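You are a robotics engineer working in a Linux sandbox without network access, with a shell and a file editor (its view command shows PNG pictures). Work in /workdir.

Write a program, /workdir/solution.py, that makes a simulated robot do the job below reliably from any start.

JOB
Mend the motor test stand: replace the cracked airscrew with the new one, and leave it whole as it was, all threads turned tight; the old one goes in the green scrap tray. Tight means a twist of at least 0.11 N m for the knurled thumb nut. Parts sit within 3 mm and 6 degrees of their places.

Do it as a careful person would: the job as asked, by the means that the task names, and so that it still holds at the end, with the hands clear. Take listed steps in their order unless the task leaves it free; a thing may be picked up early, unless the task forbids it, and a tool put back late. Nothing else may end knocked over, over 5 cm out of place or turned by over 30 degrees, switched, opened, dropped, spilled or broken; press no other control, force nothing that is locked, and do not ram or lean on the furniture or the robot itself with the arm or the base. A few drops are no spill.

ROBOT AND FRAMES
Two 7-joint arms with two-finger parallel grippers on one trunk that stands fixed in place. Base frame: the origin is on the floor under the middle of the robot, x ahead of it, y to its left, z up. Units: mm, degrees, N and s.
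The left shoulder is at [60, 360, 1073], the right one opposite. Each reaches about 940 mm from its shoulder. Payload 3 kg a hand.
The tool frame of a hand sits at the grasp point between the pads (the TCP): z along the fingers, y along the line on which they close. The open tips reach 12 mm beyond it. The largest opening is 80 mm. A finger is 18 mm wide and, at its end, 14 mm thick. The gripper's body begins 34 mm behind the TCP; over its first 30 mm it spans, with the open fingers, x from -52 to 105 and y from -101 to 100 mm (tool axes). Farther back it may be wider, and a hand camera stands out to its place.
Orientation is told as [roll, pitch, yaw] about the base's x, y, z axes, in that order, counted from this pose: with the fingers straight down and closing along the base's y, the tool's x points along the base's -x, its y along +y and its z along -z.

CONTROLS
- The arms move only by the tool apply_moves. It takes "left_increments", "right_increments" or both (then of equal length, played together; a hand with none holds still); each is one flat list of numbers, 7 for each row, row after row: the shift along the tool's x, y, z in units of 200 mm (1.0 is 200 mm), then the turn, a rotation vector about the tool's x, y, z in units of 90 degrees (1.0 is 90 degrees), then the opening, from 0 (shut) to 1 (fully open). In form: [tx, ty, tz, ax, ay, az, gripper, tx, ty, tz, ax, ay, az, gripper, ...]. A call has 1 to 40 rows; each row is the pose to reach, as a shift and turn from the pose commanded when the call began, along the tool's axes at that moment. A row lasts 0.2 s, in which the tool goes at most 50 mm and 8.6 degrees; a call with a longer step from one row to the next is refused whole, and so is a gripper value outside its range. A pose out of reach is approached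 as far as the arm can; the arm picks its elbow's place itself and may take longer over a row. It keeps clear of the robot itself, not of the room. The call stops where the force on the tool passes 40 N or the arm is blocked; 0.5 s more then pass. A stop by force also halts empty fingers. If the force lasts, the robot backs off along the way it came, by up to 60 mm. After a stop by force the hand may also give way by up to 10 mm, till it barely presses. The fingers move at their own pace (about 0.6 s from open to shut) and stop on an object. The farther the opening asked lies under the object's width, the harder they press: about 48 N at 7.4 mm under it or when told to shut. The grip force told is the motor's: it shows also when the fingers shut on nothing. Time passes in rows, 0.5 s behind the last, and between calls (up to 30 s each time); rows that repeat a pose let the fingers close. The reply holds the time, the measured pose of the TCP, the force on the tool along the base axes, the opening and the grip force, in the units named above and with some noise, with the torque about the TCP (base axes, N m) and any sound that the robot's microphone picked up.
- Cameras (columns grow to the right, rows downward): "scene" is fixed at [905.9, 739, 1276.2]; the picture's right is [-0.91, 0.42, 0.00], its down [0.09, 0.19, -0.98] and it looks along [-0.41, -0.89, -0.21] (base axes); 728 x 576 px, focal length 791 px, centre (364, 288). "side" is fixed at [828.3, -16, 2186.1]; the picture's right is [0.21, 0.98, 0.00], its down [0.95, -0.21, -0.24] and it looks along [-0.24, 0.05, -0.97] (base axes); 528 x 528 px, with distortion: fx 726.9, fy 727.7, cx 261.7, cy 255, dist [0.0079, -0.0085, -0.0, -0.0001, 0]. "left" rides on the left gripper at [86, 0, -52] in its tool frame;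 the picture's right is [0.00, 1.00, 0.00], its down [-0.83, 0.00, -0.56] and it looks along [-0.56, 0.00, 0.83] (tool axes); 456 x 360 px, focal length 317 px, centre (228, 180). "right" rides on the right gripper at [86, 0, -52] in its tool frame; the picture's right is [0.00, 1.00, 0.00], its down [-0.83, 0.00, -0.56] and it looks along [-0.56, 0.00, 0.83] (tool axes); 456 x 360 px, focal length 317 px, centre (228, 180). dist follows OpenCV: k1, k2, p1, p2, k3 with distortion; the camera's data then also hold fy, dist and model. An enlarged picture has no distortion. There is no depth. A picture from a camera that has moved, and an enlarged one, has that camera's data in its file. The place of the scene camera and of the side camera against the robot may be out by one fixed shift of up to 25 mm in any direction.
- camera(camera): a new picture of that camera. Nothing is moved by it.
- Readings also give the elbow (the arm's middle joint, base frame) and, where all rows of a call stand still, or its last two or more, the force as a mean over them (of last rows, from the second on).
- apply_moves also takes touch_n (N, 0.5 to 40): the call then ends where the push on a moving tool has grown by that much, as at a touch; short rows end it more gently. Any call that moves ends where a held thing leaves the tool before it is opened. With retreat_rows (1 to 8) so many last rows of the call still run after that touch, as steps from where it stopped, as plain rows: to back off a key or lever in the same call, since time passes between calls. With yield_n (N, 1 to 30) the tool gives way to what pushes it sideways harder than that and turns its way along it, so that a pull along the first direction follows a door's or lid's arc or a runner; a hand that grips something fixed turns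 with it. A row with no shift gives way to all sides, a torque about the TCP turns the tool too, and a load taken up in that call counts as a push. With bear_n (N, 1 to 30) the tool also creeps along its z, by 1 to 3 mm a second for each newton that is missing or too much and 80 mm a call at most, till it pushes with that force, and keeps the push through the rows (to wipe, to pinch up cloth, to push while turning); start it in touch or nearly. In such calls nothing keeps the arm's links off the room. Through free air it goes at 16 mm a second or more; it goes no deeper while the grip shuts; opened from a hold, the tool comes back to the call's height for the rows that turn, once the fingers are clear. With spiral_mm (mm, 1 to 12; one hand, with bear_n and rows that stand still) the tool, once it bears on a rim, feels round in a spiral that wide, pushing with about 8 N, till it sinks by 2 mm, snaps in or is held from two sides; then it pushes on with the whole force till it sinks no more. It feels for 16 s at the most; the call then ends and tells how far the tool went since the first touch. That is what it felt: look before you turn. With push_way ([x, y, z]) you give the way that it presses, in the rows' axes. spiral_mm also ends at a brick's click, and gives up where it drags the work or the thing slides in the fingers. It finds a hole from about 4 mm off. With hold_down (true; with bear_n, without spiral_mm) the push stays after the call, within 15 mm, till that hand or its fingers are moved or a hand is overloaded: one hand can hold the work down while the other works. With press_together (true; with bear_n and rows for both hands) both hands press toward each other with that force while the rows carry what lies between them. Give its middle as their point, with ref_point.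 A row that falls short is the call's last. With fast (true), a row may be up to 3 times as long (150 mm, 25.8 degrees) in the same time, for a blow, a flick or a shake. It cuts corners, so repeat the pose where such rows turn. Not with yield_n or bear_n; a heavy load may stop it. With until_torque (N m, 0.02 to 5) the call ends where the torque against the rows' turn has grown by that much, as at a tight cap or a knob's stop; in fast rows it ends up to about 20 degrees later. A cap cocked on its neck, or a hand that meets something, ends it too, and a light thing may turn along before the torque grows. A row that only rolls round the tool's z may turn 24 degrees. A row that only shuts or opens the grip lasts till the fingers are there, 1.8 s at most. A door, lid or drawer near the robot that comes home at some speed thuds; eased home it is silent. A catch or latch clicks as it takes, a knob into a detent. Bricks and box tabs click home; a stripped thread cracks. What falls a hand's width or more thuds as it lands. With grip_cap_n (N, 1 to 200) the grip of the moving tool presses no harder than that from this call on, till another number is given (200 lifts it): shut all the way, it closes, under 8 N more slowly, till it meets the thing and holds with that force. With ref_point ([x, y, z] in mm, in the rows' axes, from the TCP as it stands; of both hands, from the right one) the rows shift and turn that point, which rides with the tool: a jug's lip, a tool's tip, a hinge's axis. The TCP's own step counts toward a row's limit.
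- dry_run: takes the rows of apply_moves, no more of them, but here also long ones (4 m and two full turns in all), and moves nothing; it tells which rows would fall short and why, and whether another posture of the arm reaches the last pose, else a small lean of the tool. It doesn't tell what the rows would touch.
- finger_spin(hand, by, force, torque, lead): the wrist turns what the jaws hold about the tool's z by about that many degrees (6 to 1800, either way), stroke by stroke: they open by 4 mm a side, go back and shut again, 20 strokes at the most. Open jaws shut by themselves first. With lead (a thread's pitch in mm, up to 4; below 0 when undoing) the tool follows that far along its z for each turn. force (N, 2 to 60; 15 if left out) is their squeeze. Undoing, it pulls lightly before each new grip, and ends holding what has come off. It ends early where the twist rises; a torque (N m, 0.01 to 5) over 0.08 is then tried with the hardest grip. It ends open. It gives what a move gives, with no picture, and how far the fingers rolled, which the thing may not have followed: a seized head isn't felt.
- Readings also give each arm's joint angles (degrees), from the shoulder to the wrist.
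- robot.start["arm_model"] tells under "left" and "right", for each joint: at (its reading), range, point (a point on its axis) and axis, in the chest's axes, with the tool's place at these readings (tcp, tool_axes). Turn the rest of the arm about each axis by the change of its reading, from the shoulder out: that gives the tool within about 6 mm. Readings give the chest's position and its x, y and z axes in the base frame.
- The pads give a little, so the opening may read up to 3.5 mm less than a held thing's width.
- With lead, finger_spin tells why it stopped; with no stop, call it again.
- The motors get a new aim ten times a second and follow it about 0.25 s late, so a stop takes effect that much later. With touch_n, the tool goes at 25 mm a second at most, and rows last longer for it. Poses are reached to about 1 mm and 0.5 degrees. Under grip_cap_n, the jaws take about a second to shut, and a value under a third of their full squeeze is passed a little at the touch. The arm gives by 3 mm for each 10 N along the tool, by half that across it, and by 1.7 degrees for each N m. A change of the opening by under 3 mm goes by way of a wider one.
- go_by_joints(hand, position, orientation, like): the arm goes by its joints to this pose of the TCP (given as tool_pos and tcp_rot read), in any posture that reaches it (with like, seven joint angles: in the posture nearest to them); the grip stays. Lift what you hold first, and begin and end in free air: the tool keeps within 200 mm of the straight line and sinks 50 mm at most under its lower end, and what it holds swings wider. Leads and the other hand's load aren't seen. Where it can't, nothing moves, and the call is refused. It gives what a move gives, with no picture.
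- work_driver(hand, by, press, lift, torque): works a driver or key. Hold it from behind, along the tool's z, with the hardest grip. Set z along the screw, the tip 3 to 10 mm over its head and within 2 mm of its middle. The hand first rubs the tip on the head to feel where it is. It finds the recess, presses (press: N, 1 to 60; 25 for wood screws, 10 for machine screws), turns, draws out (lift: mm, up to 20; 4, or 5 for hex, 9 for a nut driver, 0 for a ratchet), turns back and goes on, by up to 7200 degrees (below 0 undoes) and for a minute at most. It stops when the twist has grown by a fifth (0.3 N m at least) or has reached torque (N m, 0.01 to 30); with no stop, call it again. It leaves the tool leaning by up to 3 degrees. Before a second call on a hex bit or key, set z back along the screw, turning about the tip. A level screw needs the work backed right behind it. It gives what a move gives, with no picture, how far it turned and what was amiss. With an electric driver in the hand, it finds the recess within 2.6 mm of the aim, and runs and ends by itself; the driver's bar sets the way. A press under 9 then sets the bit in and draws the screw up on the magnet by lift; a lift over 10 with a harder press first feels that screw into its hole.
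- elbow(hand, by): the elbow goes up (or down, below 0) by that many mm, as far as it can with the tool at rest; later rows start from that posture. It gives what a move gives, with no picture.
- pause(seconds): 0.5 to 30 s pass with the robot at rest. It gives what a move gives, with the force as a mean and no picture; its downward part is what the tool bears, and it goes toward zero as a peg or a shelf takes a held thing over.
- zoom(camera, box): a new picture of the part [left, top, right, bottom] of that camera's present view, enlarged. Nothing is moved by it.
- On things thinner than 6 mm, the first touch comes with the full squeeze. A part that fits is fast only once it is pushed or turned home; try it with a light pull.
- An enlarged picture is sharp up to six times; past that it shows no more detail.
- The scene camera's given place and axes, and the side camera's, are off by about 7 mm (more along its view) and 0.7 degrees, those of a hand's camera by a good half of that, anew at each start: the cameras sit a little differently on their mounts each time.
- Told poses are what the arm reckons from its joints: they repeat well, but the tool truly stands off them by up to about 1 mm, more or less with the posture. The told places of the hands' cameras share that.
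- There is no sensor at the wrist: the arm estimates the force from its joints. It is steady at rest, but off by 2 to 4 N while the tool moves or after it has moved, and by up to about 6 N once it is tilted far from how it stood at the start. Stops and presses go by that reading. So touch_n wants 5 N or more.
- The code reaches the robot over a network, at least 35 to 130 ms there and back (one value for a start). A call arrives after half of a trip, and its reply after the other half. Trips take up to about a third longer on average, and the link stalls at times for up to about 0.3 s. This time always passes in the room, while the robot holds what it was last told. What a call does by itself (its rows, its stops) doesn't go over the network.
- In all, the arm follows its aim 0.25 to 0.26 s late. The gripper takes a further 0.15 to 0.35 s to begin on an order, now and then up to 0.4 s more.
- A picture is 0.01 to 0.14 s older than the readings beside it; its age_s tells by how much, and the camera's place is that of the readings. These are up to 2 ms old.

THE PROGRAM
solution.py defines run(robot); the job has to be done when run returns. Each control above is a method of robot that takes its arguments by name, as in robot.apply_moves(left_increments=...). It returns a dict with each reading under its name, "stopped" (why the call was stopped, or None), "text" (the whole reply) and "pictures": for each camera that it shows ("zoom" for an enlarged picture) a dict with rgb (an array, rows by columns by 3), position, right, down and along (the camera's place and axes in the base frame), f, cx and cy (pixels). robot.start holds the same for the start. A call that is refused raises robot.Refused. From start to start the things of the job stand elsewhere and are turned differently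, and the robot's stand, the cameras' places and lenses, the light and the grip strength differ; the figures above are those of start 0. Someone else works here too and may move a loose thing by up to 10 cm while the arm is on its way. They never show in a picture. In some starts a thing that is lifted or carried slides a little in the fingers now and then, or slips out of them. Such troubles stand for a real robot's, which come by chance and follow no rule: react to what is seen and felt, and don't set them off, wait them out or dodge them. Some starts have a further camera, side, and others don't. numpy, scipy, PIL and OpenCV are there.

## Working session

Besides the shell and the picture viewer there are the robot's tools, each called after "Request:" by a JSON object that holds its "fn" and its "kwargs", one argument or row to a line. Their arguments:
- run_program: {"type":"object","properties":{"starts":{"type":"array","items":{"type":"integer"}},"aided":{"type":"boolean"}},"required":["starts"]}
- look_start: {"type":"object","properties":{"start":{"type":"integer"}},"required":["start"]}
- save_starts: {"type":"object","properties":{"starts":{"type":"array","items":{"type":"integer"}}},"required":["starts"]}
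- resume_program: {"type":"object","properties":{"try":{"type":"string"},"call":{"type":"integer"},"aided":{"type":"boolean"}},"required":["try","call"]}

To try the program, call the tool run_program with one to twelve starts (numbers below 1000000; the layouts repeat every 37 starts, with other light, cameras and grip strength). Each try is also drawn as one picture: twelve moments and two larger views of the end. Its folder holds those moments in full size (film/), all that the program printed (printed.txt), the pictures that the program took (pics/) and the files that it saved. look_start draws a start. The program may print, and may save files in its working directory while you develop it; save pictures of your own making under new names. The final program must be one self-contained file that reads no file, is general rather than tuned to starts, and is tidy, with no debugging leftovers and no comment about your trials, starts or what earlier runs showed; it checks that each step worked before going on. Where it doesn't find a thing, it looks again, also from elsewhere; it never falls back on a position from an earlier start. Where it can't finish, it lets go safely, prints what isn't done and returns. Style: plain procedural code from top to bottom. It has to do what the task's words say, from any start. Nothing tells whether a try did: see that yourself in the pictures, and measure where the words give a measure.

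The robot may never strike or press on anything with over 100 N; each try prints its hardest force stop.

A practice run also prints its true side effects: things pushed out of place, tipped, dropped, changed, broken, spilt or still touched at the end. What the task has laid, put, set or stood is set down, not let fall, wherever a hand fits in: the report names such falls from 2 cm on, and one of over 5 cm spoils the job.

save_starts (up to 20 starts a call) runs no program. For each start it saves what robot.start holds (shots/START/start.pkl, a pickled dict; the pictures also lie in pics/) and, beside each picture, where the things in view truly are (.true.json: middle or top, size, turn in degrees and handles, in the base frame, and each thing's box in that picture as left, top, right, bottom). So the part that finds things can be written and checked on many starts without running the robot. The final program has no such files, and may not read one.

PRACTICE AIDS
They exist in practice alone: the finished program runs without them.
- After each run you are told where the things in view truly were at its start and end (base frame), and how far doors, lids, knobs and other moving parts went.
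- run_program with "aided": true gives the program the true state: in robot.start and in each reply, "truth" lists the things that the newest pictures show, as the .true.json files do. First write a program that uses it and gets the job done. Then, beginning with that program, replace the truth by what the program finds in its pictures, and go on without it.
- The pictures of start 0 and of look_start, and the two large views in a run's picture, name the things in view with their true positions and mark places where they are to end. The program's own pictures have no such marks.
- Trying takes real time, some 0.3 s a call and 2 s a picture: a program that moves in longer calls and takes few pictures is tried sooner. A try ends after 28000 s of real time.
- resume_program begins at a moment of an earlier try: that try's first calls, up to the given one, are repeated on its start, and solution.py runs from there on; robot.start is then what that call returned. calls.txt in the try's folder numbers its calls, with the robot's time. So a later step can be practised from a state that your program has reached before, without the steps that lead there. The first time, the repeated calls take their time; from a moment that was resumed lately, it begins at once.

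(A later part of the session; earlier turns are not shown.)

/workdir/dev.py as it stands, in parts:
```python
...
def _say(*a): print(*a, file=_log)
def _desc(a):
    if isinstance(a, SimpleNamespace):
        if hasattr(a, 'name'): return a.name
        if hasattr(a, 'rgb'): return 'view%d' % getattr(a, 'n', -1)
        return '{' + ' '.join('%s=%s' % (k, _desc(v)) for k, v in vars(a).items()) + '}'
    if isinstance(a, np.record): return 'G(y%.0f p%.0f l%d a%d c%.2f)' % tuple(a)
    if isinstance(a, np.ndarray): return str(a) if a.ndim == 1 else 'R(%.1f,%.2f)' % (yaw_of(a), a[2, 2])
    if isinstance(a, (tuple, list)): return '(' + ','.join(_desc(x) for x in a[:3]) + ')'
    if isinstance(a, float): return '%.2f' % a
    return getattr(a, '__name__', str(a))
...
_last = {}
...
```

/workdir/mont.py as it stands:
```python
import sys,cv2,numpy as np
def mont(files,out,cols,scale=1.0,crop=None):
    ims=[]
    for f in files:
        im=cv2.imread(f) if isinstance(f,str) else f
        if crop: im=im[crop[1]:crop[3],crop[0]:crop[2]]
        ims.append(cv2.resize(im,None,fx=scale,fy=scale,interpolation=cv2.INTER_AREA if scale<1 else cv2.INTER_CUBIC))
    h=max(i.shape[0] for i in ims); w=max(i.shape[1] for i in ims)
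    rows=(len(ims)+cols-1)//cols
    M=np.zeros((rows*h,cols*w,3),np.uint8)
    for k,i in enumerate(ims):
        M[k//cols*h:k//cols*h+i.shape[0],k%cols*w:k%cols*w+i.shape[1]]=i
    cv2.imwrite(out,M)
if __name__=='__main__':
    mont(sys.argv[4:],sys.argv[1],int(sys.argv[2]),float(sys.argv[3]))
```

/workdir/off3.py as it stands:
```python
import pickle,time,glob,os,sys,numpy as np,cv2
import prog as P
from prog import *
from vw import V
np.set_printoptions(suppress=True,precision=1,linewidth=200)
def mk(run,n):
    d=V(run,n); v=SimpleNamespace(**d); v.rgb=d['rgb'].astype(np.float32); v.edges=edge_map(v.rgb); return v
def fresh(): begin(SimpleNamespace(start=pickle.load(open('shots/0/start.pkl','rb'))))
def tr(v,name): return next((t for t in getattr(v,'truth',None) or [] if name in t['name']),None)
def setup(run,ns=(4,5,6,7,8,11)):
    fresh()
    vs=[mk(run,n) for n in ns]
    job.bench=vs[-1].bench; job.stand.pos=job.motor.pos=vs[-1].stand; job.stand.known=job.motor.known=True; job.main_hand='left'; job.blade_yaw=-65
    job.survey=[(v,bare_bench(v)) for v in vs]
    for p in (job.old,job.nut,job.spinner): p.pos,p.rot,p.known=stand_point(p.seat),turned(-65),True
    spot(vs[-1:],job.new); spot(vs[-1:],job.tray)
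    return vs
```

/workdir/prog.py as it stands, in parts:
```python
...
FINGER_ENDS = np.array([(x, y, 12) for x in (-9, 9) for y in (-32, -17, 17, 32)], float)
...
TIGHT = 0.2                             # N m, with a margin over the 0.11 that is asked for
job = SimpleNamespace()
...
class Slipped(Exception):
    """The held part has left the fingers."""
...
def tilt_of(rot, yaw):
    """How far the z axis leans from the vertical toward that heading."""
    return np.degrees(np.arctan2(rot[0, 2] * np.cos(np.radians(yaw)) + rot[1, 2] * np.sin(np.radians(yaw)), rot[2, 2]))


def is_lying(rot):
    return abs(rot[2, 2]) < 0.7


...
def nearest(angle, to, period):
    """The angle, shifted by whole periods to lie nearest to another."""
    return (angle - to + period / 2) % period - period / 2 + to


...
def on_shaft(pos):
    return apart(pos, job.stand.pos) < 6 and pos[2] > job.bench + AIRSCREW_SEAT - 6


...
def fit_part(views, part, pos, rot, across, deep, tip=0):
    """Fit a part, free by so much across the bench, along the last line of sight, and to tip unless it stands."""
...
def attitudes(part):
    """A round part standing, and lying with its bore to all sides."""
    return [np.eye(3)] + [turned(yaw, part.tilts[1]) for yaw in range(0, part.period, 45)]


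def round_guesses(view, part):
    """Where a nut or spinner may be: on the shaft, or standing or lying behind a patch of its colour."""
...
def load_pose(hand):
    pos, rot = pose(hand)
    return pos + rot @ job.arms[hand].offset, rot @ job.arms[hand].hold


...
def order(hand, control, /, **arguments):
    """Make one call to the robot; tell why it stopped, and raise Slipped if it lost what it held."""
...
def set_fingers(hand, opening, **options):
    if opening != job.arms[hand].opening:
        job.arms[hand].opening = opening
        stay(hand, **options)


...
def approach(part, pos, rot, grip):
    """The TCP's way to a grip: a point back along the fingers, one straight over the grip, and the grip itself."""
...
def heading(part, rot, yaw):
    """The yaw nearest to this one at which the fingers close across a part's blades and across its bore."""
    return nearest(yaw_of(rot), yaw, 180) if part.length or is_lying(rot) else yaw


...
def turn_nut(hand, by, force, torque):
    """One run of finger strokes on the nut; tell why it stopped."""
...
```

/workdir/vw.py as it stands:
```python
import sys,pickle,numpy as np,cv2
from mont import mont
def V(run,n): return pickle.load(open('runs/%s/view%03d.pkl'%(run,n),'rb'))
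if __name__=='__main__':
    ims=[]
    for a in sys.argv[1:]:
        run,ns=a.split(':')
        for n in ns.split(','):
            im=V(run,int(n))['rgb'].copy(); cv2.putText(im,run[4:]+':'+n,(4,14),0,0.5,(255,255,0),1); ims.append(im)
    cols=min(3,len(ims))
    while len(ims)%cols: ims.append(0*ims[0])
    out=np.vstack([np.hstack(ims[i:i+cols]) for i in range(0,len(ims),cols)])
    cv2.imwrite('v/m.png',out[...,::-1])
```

View /workdir/v/m.png

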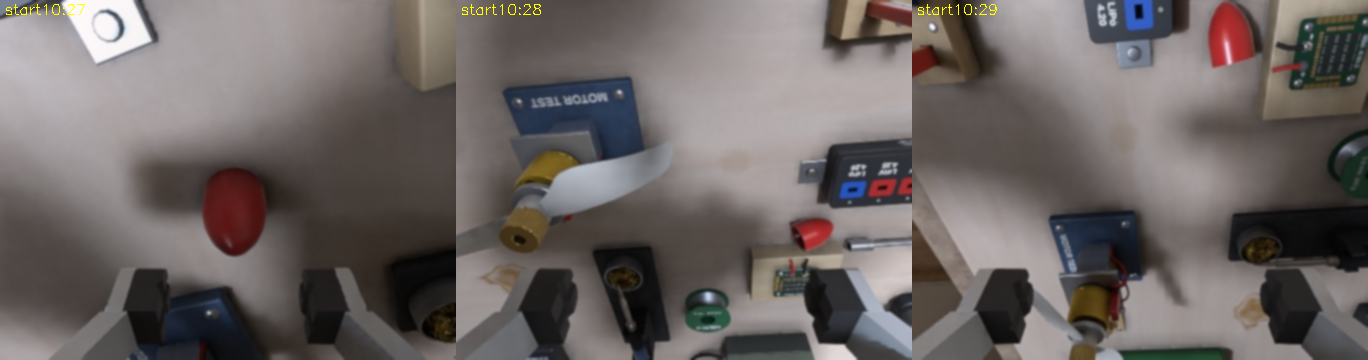

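```bash
cd /workdir && for d in runs/016_*; do echo -n "${d#runs/016_start}: "; grep "'lead': 1.0" $d/log.txt | sed -E "s/^ +[lr] [0-9.]+ \[[0-9.]+, [0-9.-]+, ([0-9.]+)\].*rolled: ([0-9.-]+)', 'strokes: ([0-9]+)'(, 'stopped: (.{22}))?.*/z\1 \2\/\3 \5;/" | tr '\n' ' '; grep -m1 -A0 "grip_cap_n': 40" $d/log.txt | sed -E 's/.* (o [0-9.]+ g [0-9.]+).*/\1/'; done; for s in 32 34 30; do echo == $s; grep -E "^>> (pick|set_down|slide_on|take|fit|scrap)|spot|confirm .* False" runs/016_start$s/log.txt | cut -c1-150; done
```

```text
10: z993.5 900.0/7 ; z990.3 900.0/7 ; z992.7 339.0/6 the twist at the wrist; o 27.2 g 35.2
13: z994.2 900.0/7 ; z991.0 900.0/7 ; z992.1 366.0/6 the twist at the wrist; o 27.2 g 35.6
14: z991.6 900.0/7 ; z990.7 900.0/7 ; z991.9 900.0/7 ; z992.9 850.0/6 ; z995.2 900.0/6 ; z992.9 880.0/6 ; z993.9 900.0/6 ; z994.7 900.0/6 ; z993.9 900.0/6 ; z993.5 900.0/6 ; z991.4 513.0/7 the twist at the wrist; o 26.5 g 35.7
17: z993.7 900.0/7 ; z991.2 900.0/7 ; z992.4 531.0/6 the twist at the wrist; o 26.6 g 40.2
19: z995.5 900.0/6 ; z991.7 900.0/6 ; z994.0 464.0/5 the twist at the wrist; o 27.0 g 37.6
22: z994.1 900.0/7 ; z989.9 900.0/7 ; z993.1 495.0/6 the twist at the wrist; o 27.2 g 37.6
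30: z994.1 900.0/7 ; z990.5 900.0/7 ; z992.3 716.0/7 the twist at the wrist; o 27.3 g 35.7
31: z994.1 900.0/7 ; z989.6 900.0/7 ; z993.1 711.0/7 the twist at the wrist; o 26.9 g 38.1
32: z991.9 900.0/7 ; z990.5 900.0/7 ; z991.8 398.0/5 the twist at the wrist; o 26.6 g 36.2
34: z992.3 900.0/7 ; z989.7 900.0/7 ; z991.9 362.0/5 the twist at the wrist; o 27.3 g 36.5
36: z992.1 900.0/7 ; z991.4 900.0/7 ; z993.0 471.0/6 the twist at the wrist; o 26.7 g 31.9
8: z994.7 900.0/7 ; z991.6 900.0/7 ; z992.6 531.0/6 the twist at the wrist; o 26.6 g 38.7
== 32
  < spot (view11) new airscrew -> True @[ 696.6 -131.3  894.6] R(-0.4,1.00)
  < spot (view11) scrap tray -> True @[ 800.  -222.6  866.9] R(173.1,1.00)
>> take_off_spinner
>> pick left spinner G(y-125 p0 l0 a0 c0.56)
>> set_down left [760.2 114.8 878.9] R(-0.0,1.00) G(y-125 p0 l0 a0 c0.08)
>> take_off_nut
>> set_down left [790.2 104.8 874.4] R(-0.0,1.00) G(y-170 p0 l0 a0 c0.20)
>> take_off_nut
  < spot (view15,view16) thumb nut -> True @[723.9 114.3 874.4] R(-0.0,1.00)
>> scrap_old_airscrew
>> pick right cracked airscrew G(y115 p0 l0 a0 c0.80)
>> pick right cracked airscrew G(y-65 p0 l0 a0 c0.88)
>> set_down right [ 798.  -220.9  876.4] R(-6.2,1.00) G(y-6 p0 l0 a0 c3.03)
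>> fit_new_airscrew
>> pick left new airscrew G(y-0 p-10 l-10 a0 c2.03)
>> pick left new airscrew G(y0 p-10 l-10 a0 c2.29)
>> slide_on left G(y-65 p-10 l-10 a0 c0.69) 10
>> fit_nut
>> pick left thumb nut G(y-140 p-15 l-15 a0 c1.77)
>> slide_on left G(y-110 p-15 l-15 a0 c1.86) 8
>> fit_nut
>> fit_spinner
>> pick left spinner G(y-125 p0 l0 a0 c0.09)
>> slide_on left G(y-125 p0 l0 a0 c0.56) 14
== 34
  < spot (view11) new airscrew -> True @[ 697.1 -131.4  891.1] R(-0.0,1.00)
  < spot (view11) scrap tray -> True @[ 665.6 -222.3  867.5] R(166.4,1.00)
>> take_off_spinner
>> pick left spinner G(y-110 p0 l0 a0 c0.55)
>> set_down left [779.2 114.9 879.5] R(-0.0,1.00) G(y-110 p0 l0 a0 c0.09)
>> take_off_nut
>> set_down left [789.2  84.9 875. ] R(-0.0,1.00) G(y-125 p0 l0 a0 c0.51)
>> scrap_old_airscrew
>> pick right cracked airscrew G(y115 p0 l0 a0 c0.80)
>> set_down right [ 669.  -223.4  877. ] R(167.2,1.00) G(y167 p0 l0 a0 c2.86)
>> fit_new_airscrew
>> pick left new airscrew G(y0 p-10 l-10 a0 c1.36)
>> slide_on left G(y-65 p-10 l-10 a0 c0.69) 10
>> fit_nut
>> pick left thumb nut G(y-155 p0 l0 a0 c0.44)
>> pick left thumb nut G(y-125 p0 l0 a0 c0.51)
>> slide_on left G(y-125 p0 l0 a0 c0.56) 8
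>> fit_spinner
>> pick left spinner G(y-110 p0 l0 a0 c0.09)
>> pick left spinner G(y-110 p0 l0 a0 c0.14)
>> fit_spinner
  < spot (view28,view29) spinner -> True @[778.7 123.8 879.5] R(-0.0,1.00)
>> pick left spinner G(y-110 p0 l0 a0 c0.14)
>> slide_on left G(y-110 p0 l0 a0 c0.55) 14
== 30
  < spot (view11) new airscrew -> True @[647.9 -80.8 893.2] R(-0.0,1.00)
  < spot (view11) scrap tray -> True @[ 677.9 -175.7  867.1] R(167.7,1.00)
>> take_off_spinner
>> pick left spinner G(y-110 p0 l0 a0 c0.55)
>> set_down left [719.8 164.5 879.1] R(-0.0,1.00) G(y-110 p0 l0 a0 c0.09)
>> take_off_nut
>> set_down left [739.8 134.5 874.6] R(-0.0,1.00) G(y-125 p0 l0 a0 c0.46)
>> scrap_old_airscrew
>> pick left cracked airscrew G(y-65 p-10 l-10 a0 c0.69)
>> set_down left [ 679.5 -178.6  876.6] R(-11.8,1.00) G(y-12 p-10 l-10 a0 c2.81)
>> fit_new_airscrew
>> pick left new airscrew G(y0 p0 l0 a0 c1.69)
>> slide_on left G(y-65 p0 l0 a0 c0.50) 10
>> fit_nut
>> pick left thumb nut G(y-125 p0 l0 a0 c0.46)
>> slide_on left G(y-95 p0 l0 a0 c0.53) 8
>> fit_spinner
>> pick left spinner G(y-110 p0 l0 a0 c0.09)
>> pick left spinner G(y-126 p1 l-105 a0 c0.13)
>> set_down left [659.8 194.5 881.1] R(30.0,-0.28) G(y30 p1 l-105 a0 c1.06)
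>> pick left spinner G(y-80 p-10 l-10 a0 c0.35)
>> slide_on left G(y-80 p-10 l-10 a0 c0.71) 14
```

```bash
cd /workdir && sed -n '/>> fit_spinner/,$p' runs/016_start30/log.txt | cut -c1-200 | head -40; sed -n '/>> pick right cracked/,/< pick/p' runs/016_start32/log.txt | cut -c1-240 | head -14; sed -n '/>> fit_spinner/,$p' runs/016_start34/log.txt | cut -c1-200 | head -24
```

```text
>> fit_spinner
>> fetch spinner ([659.8  54.5 990.1],R(-0.0,1.00))
>> find spinner
  < find -> None @[720.4 164.8 879.1] R(-0.0,1.00)
>> pick left spinner G(y-110 p0 l0 a0 c0.09)
     l 624.1 [720.4, 164.9, 1040.7] [-0.3, -0.2, -110.3] F [0.1, -0.6, -0.7] o 44.7 g 0.0   
     l 629.4 [720.9, 164.8, 928.4] [0.4, -0.1, -109.7] F [-1.0, -1.3, 0.4] o 44.7 g 0.1 {'touch_n': 10}  
   view 25 left
  < confirm view25 spinner -> True @[716.5 175.2 881.1] R(-125.6,-0.28)
  < look_closely left spinner G(y-110 p0 l0 a0 c0.09) -> False @[716.5 175.2 881.1] R(-125.6,-0.28)
  < pick -> False @[716.5 175.2 881.1] R(-125.6,-0.28)
>> find spinner
  < find -> None @[716.5 175.2 881.1] R(-125.6,-0.28)
  < stopover spinner ([659.8  54.5 990.1],R(-0.0,1.00)) -> (5.92,{hand=left cost=1.58 pick=G(y-126 p1 l-105 a0 c0.13) put=G(y30 p1 l-105 a0 c1.06)},([659.8 194.5 881.1],R(30.0,-0.28))) @[716.5 175.2 8
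>> pick left spinner G(y-126 p1 l-105 a0 c0.13)
     l 637.4 [716.5, 173.8, 1041.9] [-0.4, 1.1, -125.7] F [0.6, -0.1, -0.6] o 44.7 g 0.1   
     l 642.8 [715.9, 174.6, 928.5] [0.2, 1.2, -125.6] F [2.9, -1.8, 0.8] o 44.7 g 0.1 {'touch_n': 10}  
   view 26 left
  < confirm view26 spinner -> True @[716.  174.9 879.1] R(-0.0,1.00)
  < look_closely left spinner G(y-126 p1 l-105 a0 c0.13) -> True @[716.  174.9 879.1] R(-0.0,1.00)
     l 646.7 [716.4, 175.2, 880.4] [-0.1, 0.8, -125.6] F [1.8, -1.5, 1.3] o 44.7 g 0.0 {'touch_n': 10}  
  < reach_down left spinner G(y-126 p1 l-105 a0 c0.13) -> True @[716.  174.9 879.1] R(-0.0,1.00)
     l 648.9 [716.4, 175.2, 880.5] [-0.1, 0.8, -125.6] F [1.5, -1.0, 1.2] o 26.4 g 35.9 {'grip_cap_n': 40}  
  load [-0.5 -0.1  1.4] tilt -0.0 yaw -0.0
     l 650.8 [715.4, 173.9, 929.6] [-0.1, 0.8, -125.6] F [1.3, 0.7, -0.4] o 26.4 g 36.3   [([715.0, 173.0, 936.0], -92.0, 0)]
  < pick -> True @[716.  174.9 879.1] R(-0.0,1.00)
>> set_aside left ([659.8 194.5 881.1],R(30.0,-0.28))
>> set_down left [659.8 194.5 881.1] R(30.0,-0.28) G(y30 p1 l-105 a0 c1.06)
     l 657.9 [659.8, 194.3, 917.3] [0.0, 0.8, 29.6] F [0.6, -0.3, -0.6] o 26.4 g 36.0   [([661.0, 195.0, 924.0], 64.0, 0)]
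     l 661.7 [660.0, 194.3, 880.2] [0.0, 0.8, 30.1] F [0.2, -0.4, 0.5] o 26.4 g 35.7 {'touch_n': 6} ["stopped in row 16 (left hand): the force on the tool changed by as much as was asked; the commande
     l 663.2 [660.0, 194.3, 880.2] [0.0, 0.8, 30.1] F [-0.3, -0.1, 0.3] o 43.6 g 0.1   
     l 665.0 [660.4, 195.4, 928.4] [0.0, 1.3, 30.1] F [0.5, -1.2, -1.3] o 43.6 g 0.1   
   view 27 left
  < confirm view27 spinner -> True @[662.9 190.3 879.1] R(-0.0,1.00)
  < set_down -> True
  < set_aside -> None
>> find spinner
  < find -> None @[662.9 190.3 879.1] R(-0.0,1.00)
>> pick left spinner G(y-80 p-10 l-10 a0 c0.35)
     l 670.6 [661.1, 196.7, 1041.9] [0.0, -9.9, -80.1] F [0.2, -0.9, 0.0] o 44.4 g 0.1   
>> pick right cracked airscrew G(y115 p0 l0 a0 c0.80)
     l 327.1 [430.3, 430.5, 1090.5] [-0.4, 0.2, 0.0] F [1.4, -0.4, -1.8] o 79.9 g 0.0   
     r 331.3 [710.3, 5.2, 1045.2] [0.1, -0.2, 115.2] F [-1.6, -1.4, 0.3] o 35.9 g 0.0   
     r 332.2 [709.5, 4.2, 1044.6] [-0.1, 0.1, 115.1] F [-2.5, 1.5, 0.7] o 35.9 g 0.0 {'touch_n': 10}  
   view 17 right
  < confirm view17 cracked airscrew -> True @[710.5   4.4 970.4] R(114.7,1.00)
  < look_closely right cracked airscrew G(y115 p0 l0 a0 c0.80) -> True @[710.5   4.4 970.4] R(114.7,1.00)
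     r 336.7 [711.1, 4.8, 977.9] [-0.1, 0.1, 114.6] F [-0.9, -1.0, 2.7] o 35.9 g 0.1 {'touch_n': 10}  
  < reach_down right cracked airscrew G(y115 p0 l0 a0 c0.80) -> True @[710.5   4.4 970.4] R(114.7,1.00)
     r 338.4 [710.4, 4.5, 977.7] [0.0, 0.1, 114.6] F [0.1, -0.2, 3.1] o 29.6 g 37.0 {'grip_cap_n': 40}  
     r 340.3 [710.4, 4.6, 977.9] [0.0, 0.1, 114.6] F [-0.6, -0.6, 1.2] o 44.8 g 0.1   
     r 342.4 [710.2, 4.2, 1044.9] [0.0, 0.1, 114.6] F [-0.3, -0.2, -0.9] o 29.6 g 0.0   
  < pick -> False @[710.5   4.4 970.4] R(114.7,1.00)
>> pick right cracked airscrew G(y-65 p0 l0 a0 c0.88)
>> fit_spinner
>> fetch spinner ([709.2   4.9 990.5],R(-0.0,1.00))
>> find spinner
  < find -> None @[779.1 115.2 879.5] R(-0.0,1.00)
>> pick left spinner G(y-110 p0 l0 a0 c0.09)
     l 606.9 [778.8, 115.9, 1041.4] [-0.1, 0.1, -109.8] F [0.2, 0.4, -0.4] o 45.0 g 0.2   
     l 612.3 [778.9, 115.0, 928.8] [-0.1, 0.2, -109.9] F [0.3, 0.3, 0.7] o 45.0 g 0.2 {'touch_n': 10}  
   view 26 left
  < confirm view26 spinner -> True @[779.3 123.1 879.5] R(-0.0,1.00)
  < look_closely left spinner G(y-110 p0 l0 a0 c0.09) -> False @[779.3 123.1 879.5] R(-0.0,1.00)
  < pick -> False @[779.3 123.1 879.5] R(-0.0,1.00)
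>> find spinner
  < find -> None @[779.3 123.1 879.5] R(-0.0,1.00)
>> pick left spinner G(y-110 p0 l0 a0 c0.14)
     l 614.1 [779.7, 123.1, 930.0] [0.2, -0.3, -109.9] F [-0.4, 0.0, 0.3] o 45.0 g 0.0 {'touch_n': 10}  
   view 27 left
  < confirm view27 spinner -> True @[779.4 123.6 879.5] R(-0.0,1.00)
  < look_closely left spinner G(y-110 p0 l0 a0 c0.14) -> True @[779.4 123.6 879.5] R(-0.0,1.00)
     l 618.3 [779.3, 123.5, 880.5] [-0.1, 0.2, -110.4] F [-0.5, -0.2, 0.3] o 45.0 g 0.1 {'touch_n': 10}  
  < reach_down left spinner G(y-110 p0 l0 a0 c0.14) -> True @[779.4 123.6 879.5] R(-0.0,1.00)
     l 620.5 [779.3, 123.5, 880.5] [-0.1, 0.2, -110.4] F [-0.9, 0.0, 0.8] o 27.3 g 37.9 {'grip_cap_n': 40}  
  load [0.2 0.1 1. ] tilt -0.0 yaw -0.0
     l 625.8 [779.2, 123.6, 929.2] [0.0, 0.2, -109.9] F [-0.4, 0.9, 0.2] o 36.9 g 0.1   
     l 625.8 [779.2, 123.6, 929.2] [0.0, 0.2, -109.9] F [-0.4, 0.9, 0.2] o 36.9 g 0.1   
```

```bash
cd /workdir && python3 vw.py 016_start30:25,26 016_start32:17
```

```text
(no output)
```

View /workdir/v/m.png

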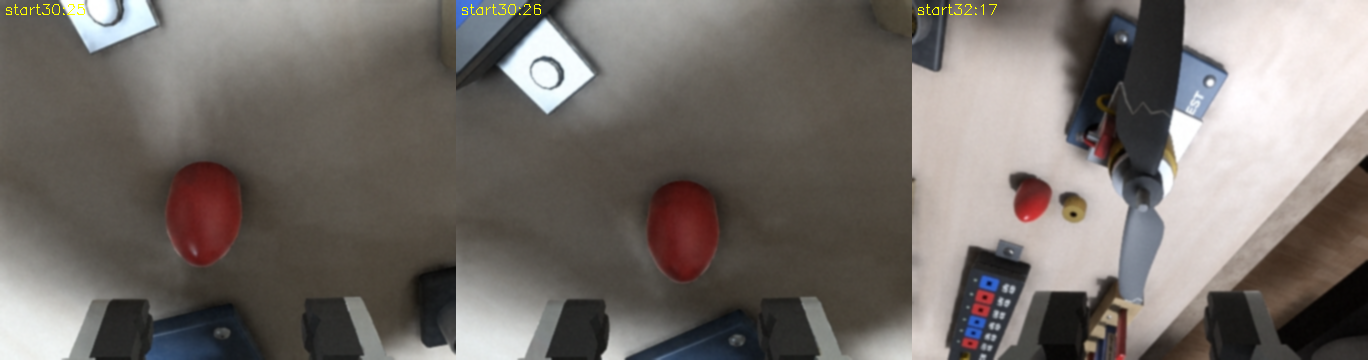

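```bash
cd /workdir && cat > ed.py <<'EOF'
import glob
def rep(old,new):
    hits=[f for f in glob.glob('/workdir/parts/*.py') if old in open(f).read()]
    assert len(hits)==1 and open(hits[0]).read().count(old)==1,(hits,old)
    s=open(hits[0]).read(); open(hits[0],'w').write(s.replace(old,new))
EOF
python3 - <<'EOF'
from ed import rep
rep("""    for _ in range(5):
        stop = turn_nut(hand, 900, 15, TIGHT)
""","""    for force in (15, 25, 30, 45, 45):
        stop = turn_nut(hand, 900, force, TIGHT)
""")
rep("""    height = 1.5 - (FINGER_ENDS @ tool[..., 2, :].T).min(0)
""","""    raised = underside[2] > job.bench + 13
    height = (2.5 if raised else 1.5) - (FINGER_ENDS @ tool[..., 2, :].T).min(0)
""")
rep("(26 if underside[2] > job.bench + 13 else 8)","(26 if raised else 8)")
rep("""    best, part.known, aim = 0.28, False, part.pos
    for rot in [part.rot] + ([] if part.length or on_shaft(aim) else attitudes(part)):
        pos, rot, score = fit_part([view], part, aim, rot, 6, 8)
""","""    best, part.known, guesses = 0.28, False, [(part.pos, part.rot)]
    if not part.length and not on_shaft(part.pos):
        guesses += [(pos, rot) for pos, rot in round_guesses(view, part) if np.linalg.norm(pos - part.pos) < 40]
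    for pos, rot in guesses:
        pos, rot, score = fit_part([view], part, pos, rot, 6, 8)
""")
rep("""    aim, back = part.pos, approach(part, part.pos, part.rot, grip)[0]
""","""    aim, bore, back = part.pos, part.rot[:, 2], approach(part, part.pos, part.rot, grip)[0]
""")
rep("return part.known and np.linalg.norm(part.pos - aim) < 4","return part.known and np.linalg.norm(part.pos - aim) < 5 and part.rot[:, 2] @ bore > 0.95")
# skewed grips
rep("""    The lean of a grip is the hand's pitch against the part, and along is how far out on a blade it holds.
    \"\"\"
""","""    The lean of a grip is the hand's pitch against the part, along is how far out on a blade it holds,
    and skew is how far from square it takes a lying part, which only serves to bring that nearer.
    \"\"\"
""")
rep("""    ways = [(yaw, nearest(lean + tilt_of(rot, yaw), 0, part.period), lean, along, 0.0)
            for yaw, lean, along in itertools.product(yaws, part.leans, spots)]
    ways = np.rec.fromrecords(ways, names='yaw,pitch,lean,along,cost')
""","""    skews = (0, -30, 30) if is_lying(rot) and not part.length else (0,)
    ways = [(yaw + skew, nearest(lean + tilt_of(rot, yaw), 0, part.period), lean, along, skew, 0.0)
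            for yaw, lean, along, skew in itertools.product(yaws, part.leans, spots, skews)]
    ways = np.rec.fromrecords(ways, names='yaw,pitch,lean,along,skew,cost')
""")
rep("+ abs(ways.along) / 30\n","+ abs(ways.along) / 30 + abs(ways.skew) / 15\n")
rep("costs[(first.lean != second.lean) | (first.along != second.along)] = np.inf","costs[~same_hold(first, second)] = np.inf")
rep("""    ways = ways[(ways.lean == arm.grip.lean) & (ways.along == arm.grip.along)]
    return min(ways, key""","""    return min(ways[same_hold(ways, arm.grip)], key""")
rep("""def plan_carry(picks, puts):
""","""def same_hold(first, second):
    return (first.lean == second.lean) & (first.along == second.along) & (first.skew == second.skew)


def plan_carry(picks, puts):
""")
rep("    grip.yaw = heading(part, part.rot, grip.yaw)\n    back","    grip.yaw = heading(part, part.rot, grip.yaw) + grip.skew\n    back")
rep("set_fingers(hand, part.width + (9 if cramped else 18))","set_fingers(hand, part.width + (9 if cramped else 18) + abs(grip.skew) / 3)")
rep("if abs(job.reply[hand + '_opening'] - width) > 3.5:","if not -3.5 < job.reply[hand + '_opening'] - width < 3.5 + abs(grip.skew) / 2:")
rep("    set_fingers(hand, part.width + opening)\n","    set_fingers(hand, arm.gripped + opening)\n")
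EOF
cat parts/*.py > prog.py
sed -i "s/'G(y%.0f p%.0f l%d a%d c%.2f)'/'G(y%.0f p%.0f l%d a%d s%d c%.2f)'/" dev.py
cat > dropx.py <<'EOF'


# ================= drop experiment (development only)
import copy as _cp
_rng = np.random.default_rng()
_count = [None]; _drops = [0]; _calls = [0]
_P = {'spinner': 0.55, 'thumb nut': 0.5, 'cracked airscrew': 0.55, 'new airscrew': 0.55}
_MAX = 6
_send = send_rows
_hold = take_hold
def take_hold(hand, part, grip):
    _hold(hand, part, grip)
    n = {'spinner': 30, 'thumb nut': 30}.get(part.name, 30)
    _count[0] = int(_rng.integers(6, n)) if _rng.random() < _P[part.name] and _drops[0] < _MAX else None
    if _count[0] and part is job.nut and on_shaft(part.pos): _count[0] += 26
def _save(tag):
    d = {k: v for k, v in vars(job).items() if k not in ('robot', 'reply', 'survey')}
    d['survey'] = [(SimpleNamespace(eye=v.eye, axes=v.axes, f=v.f, centre=v.centre), m) for v, m in job.survey]
    d = _cp.deepcopy(d)
    for t in d['things']:
        for k in ('outline', 'guesses', 'colour'):
            if hasattr(t, k): setattr(t, k, getattr(t, k).__name__)
    _pk.dump(d, open('state_%s.pkl' % tag, 'wb'))
def send_rows(hand, motions, **options):
    arm = job.arms[hand]
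    if arm.held and _count[0] is not None and np.any(motions):
        if _count[0] < len(motions) and 'touch_n' not in options:
            k, _count[0] = _count[0], None
            motions = list(motions)[:k + 3]
            motions += motions[-1:] * 3
            rows = [float(v) for i, m in enumerate(motions) for v in (*m, (arm.opening if i < k else arm.gripped + 10) / 80)]
            part, arm.held = arm.held, None
            order(hand, 'apply_moves', **{hand + '_increments': rows[:280]})
            arm.opening = arm.gripped + 10
            part.pos = load_pose(hand)[0]
            job.reply = job.robot.pause(seconds=1.5)
            _drops[0] += 1
            _say('DROP', _drops[0], part.name, part.pos - job.stand.pos, 't', job.reply['t'])
            _save(_drops[0])
            raise Slipped(part.name)
        _count[0] = max(0, _count[0] - len(motions))
    return _send(hand, motions, **options)
_spot = spot
def spot(views, part):
    r = _spot(views, part)
    t = next((t for t in _last.get('truth') or [] if part.name in t['name']), None)
    if t: _say('   truth', np.array(t['centre']), 'rel', np.array(t['centre']) - job.stand.pos, t['yaw'], 'tilt', t.get('tilt'))
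    return r
EOF
cat prog.py dev.py dropx.py > solution.py; python3 -c "import solution"; python3 o3.py 0 | cut -c1-300
```

```text
0 [610 155] l [  87 -233] [ 70 110] [  0 130] l y-65 p0 a0>y0 p0 a0 c2.9 | l y0 p0 a0>y-65 p0 a0 c2.5 | 6.9
```

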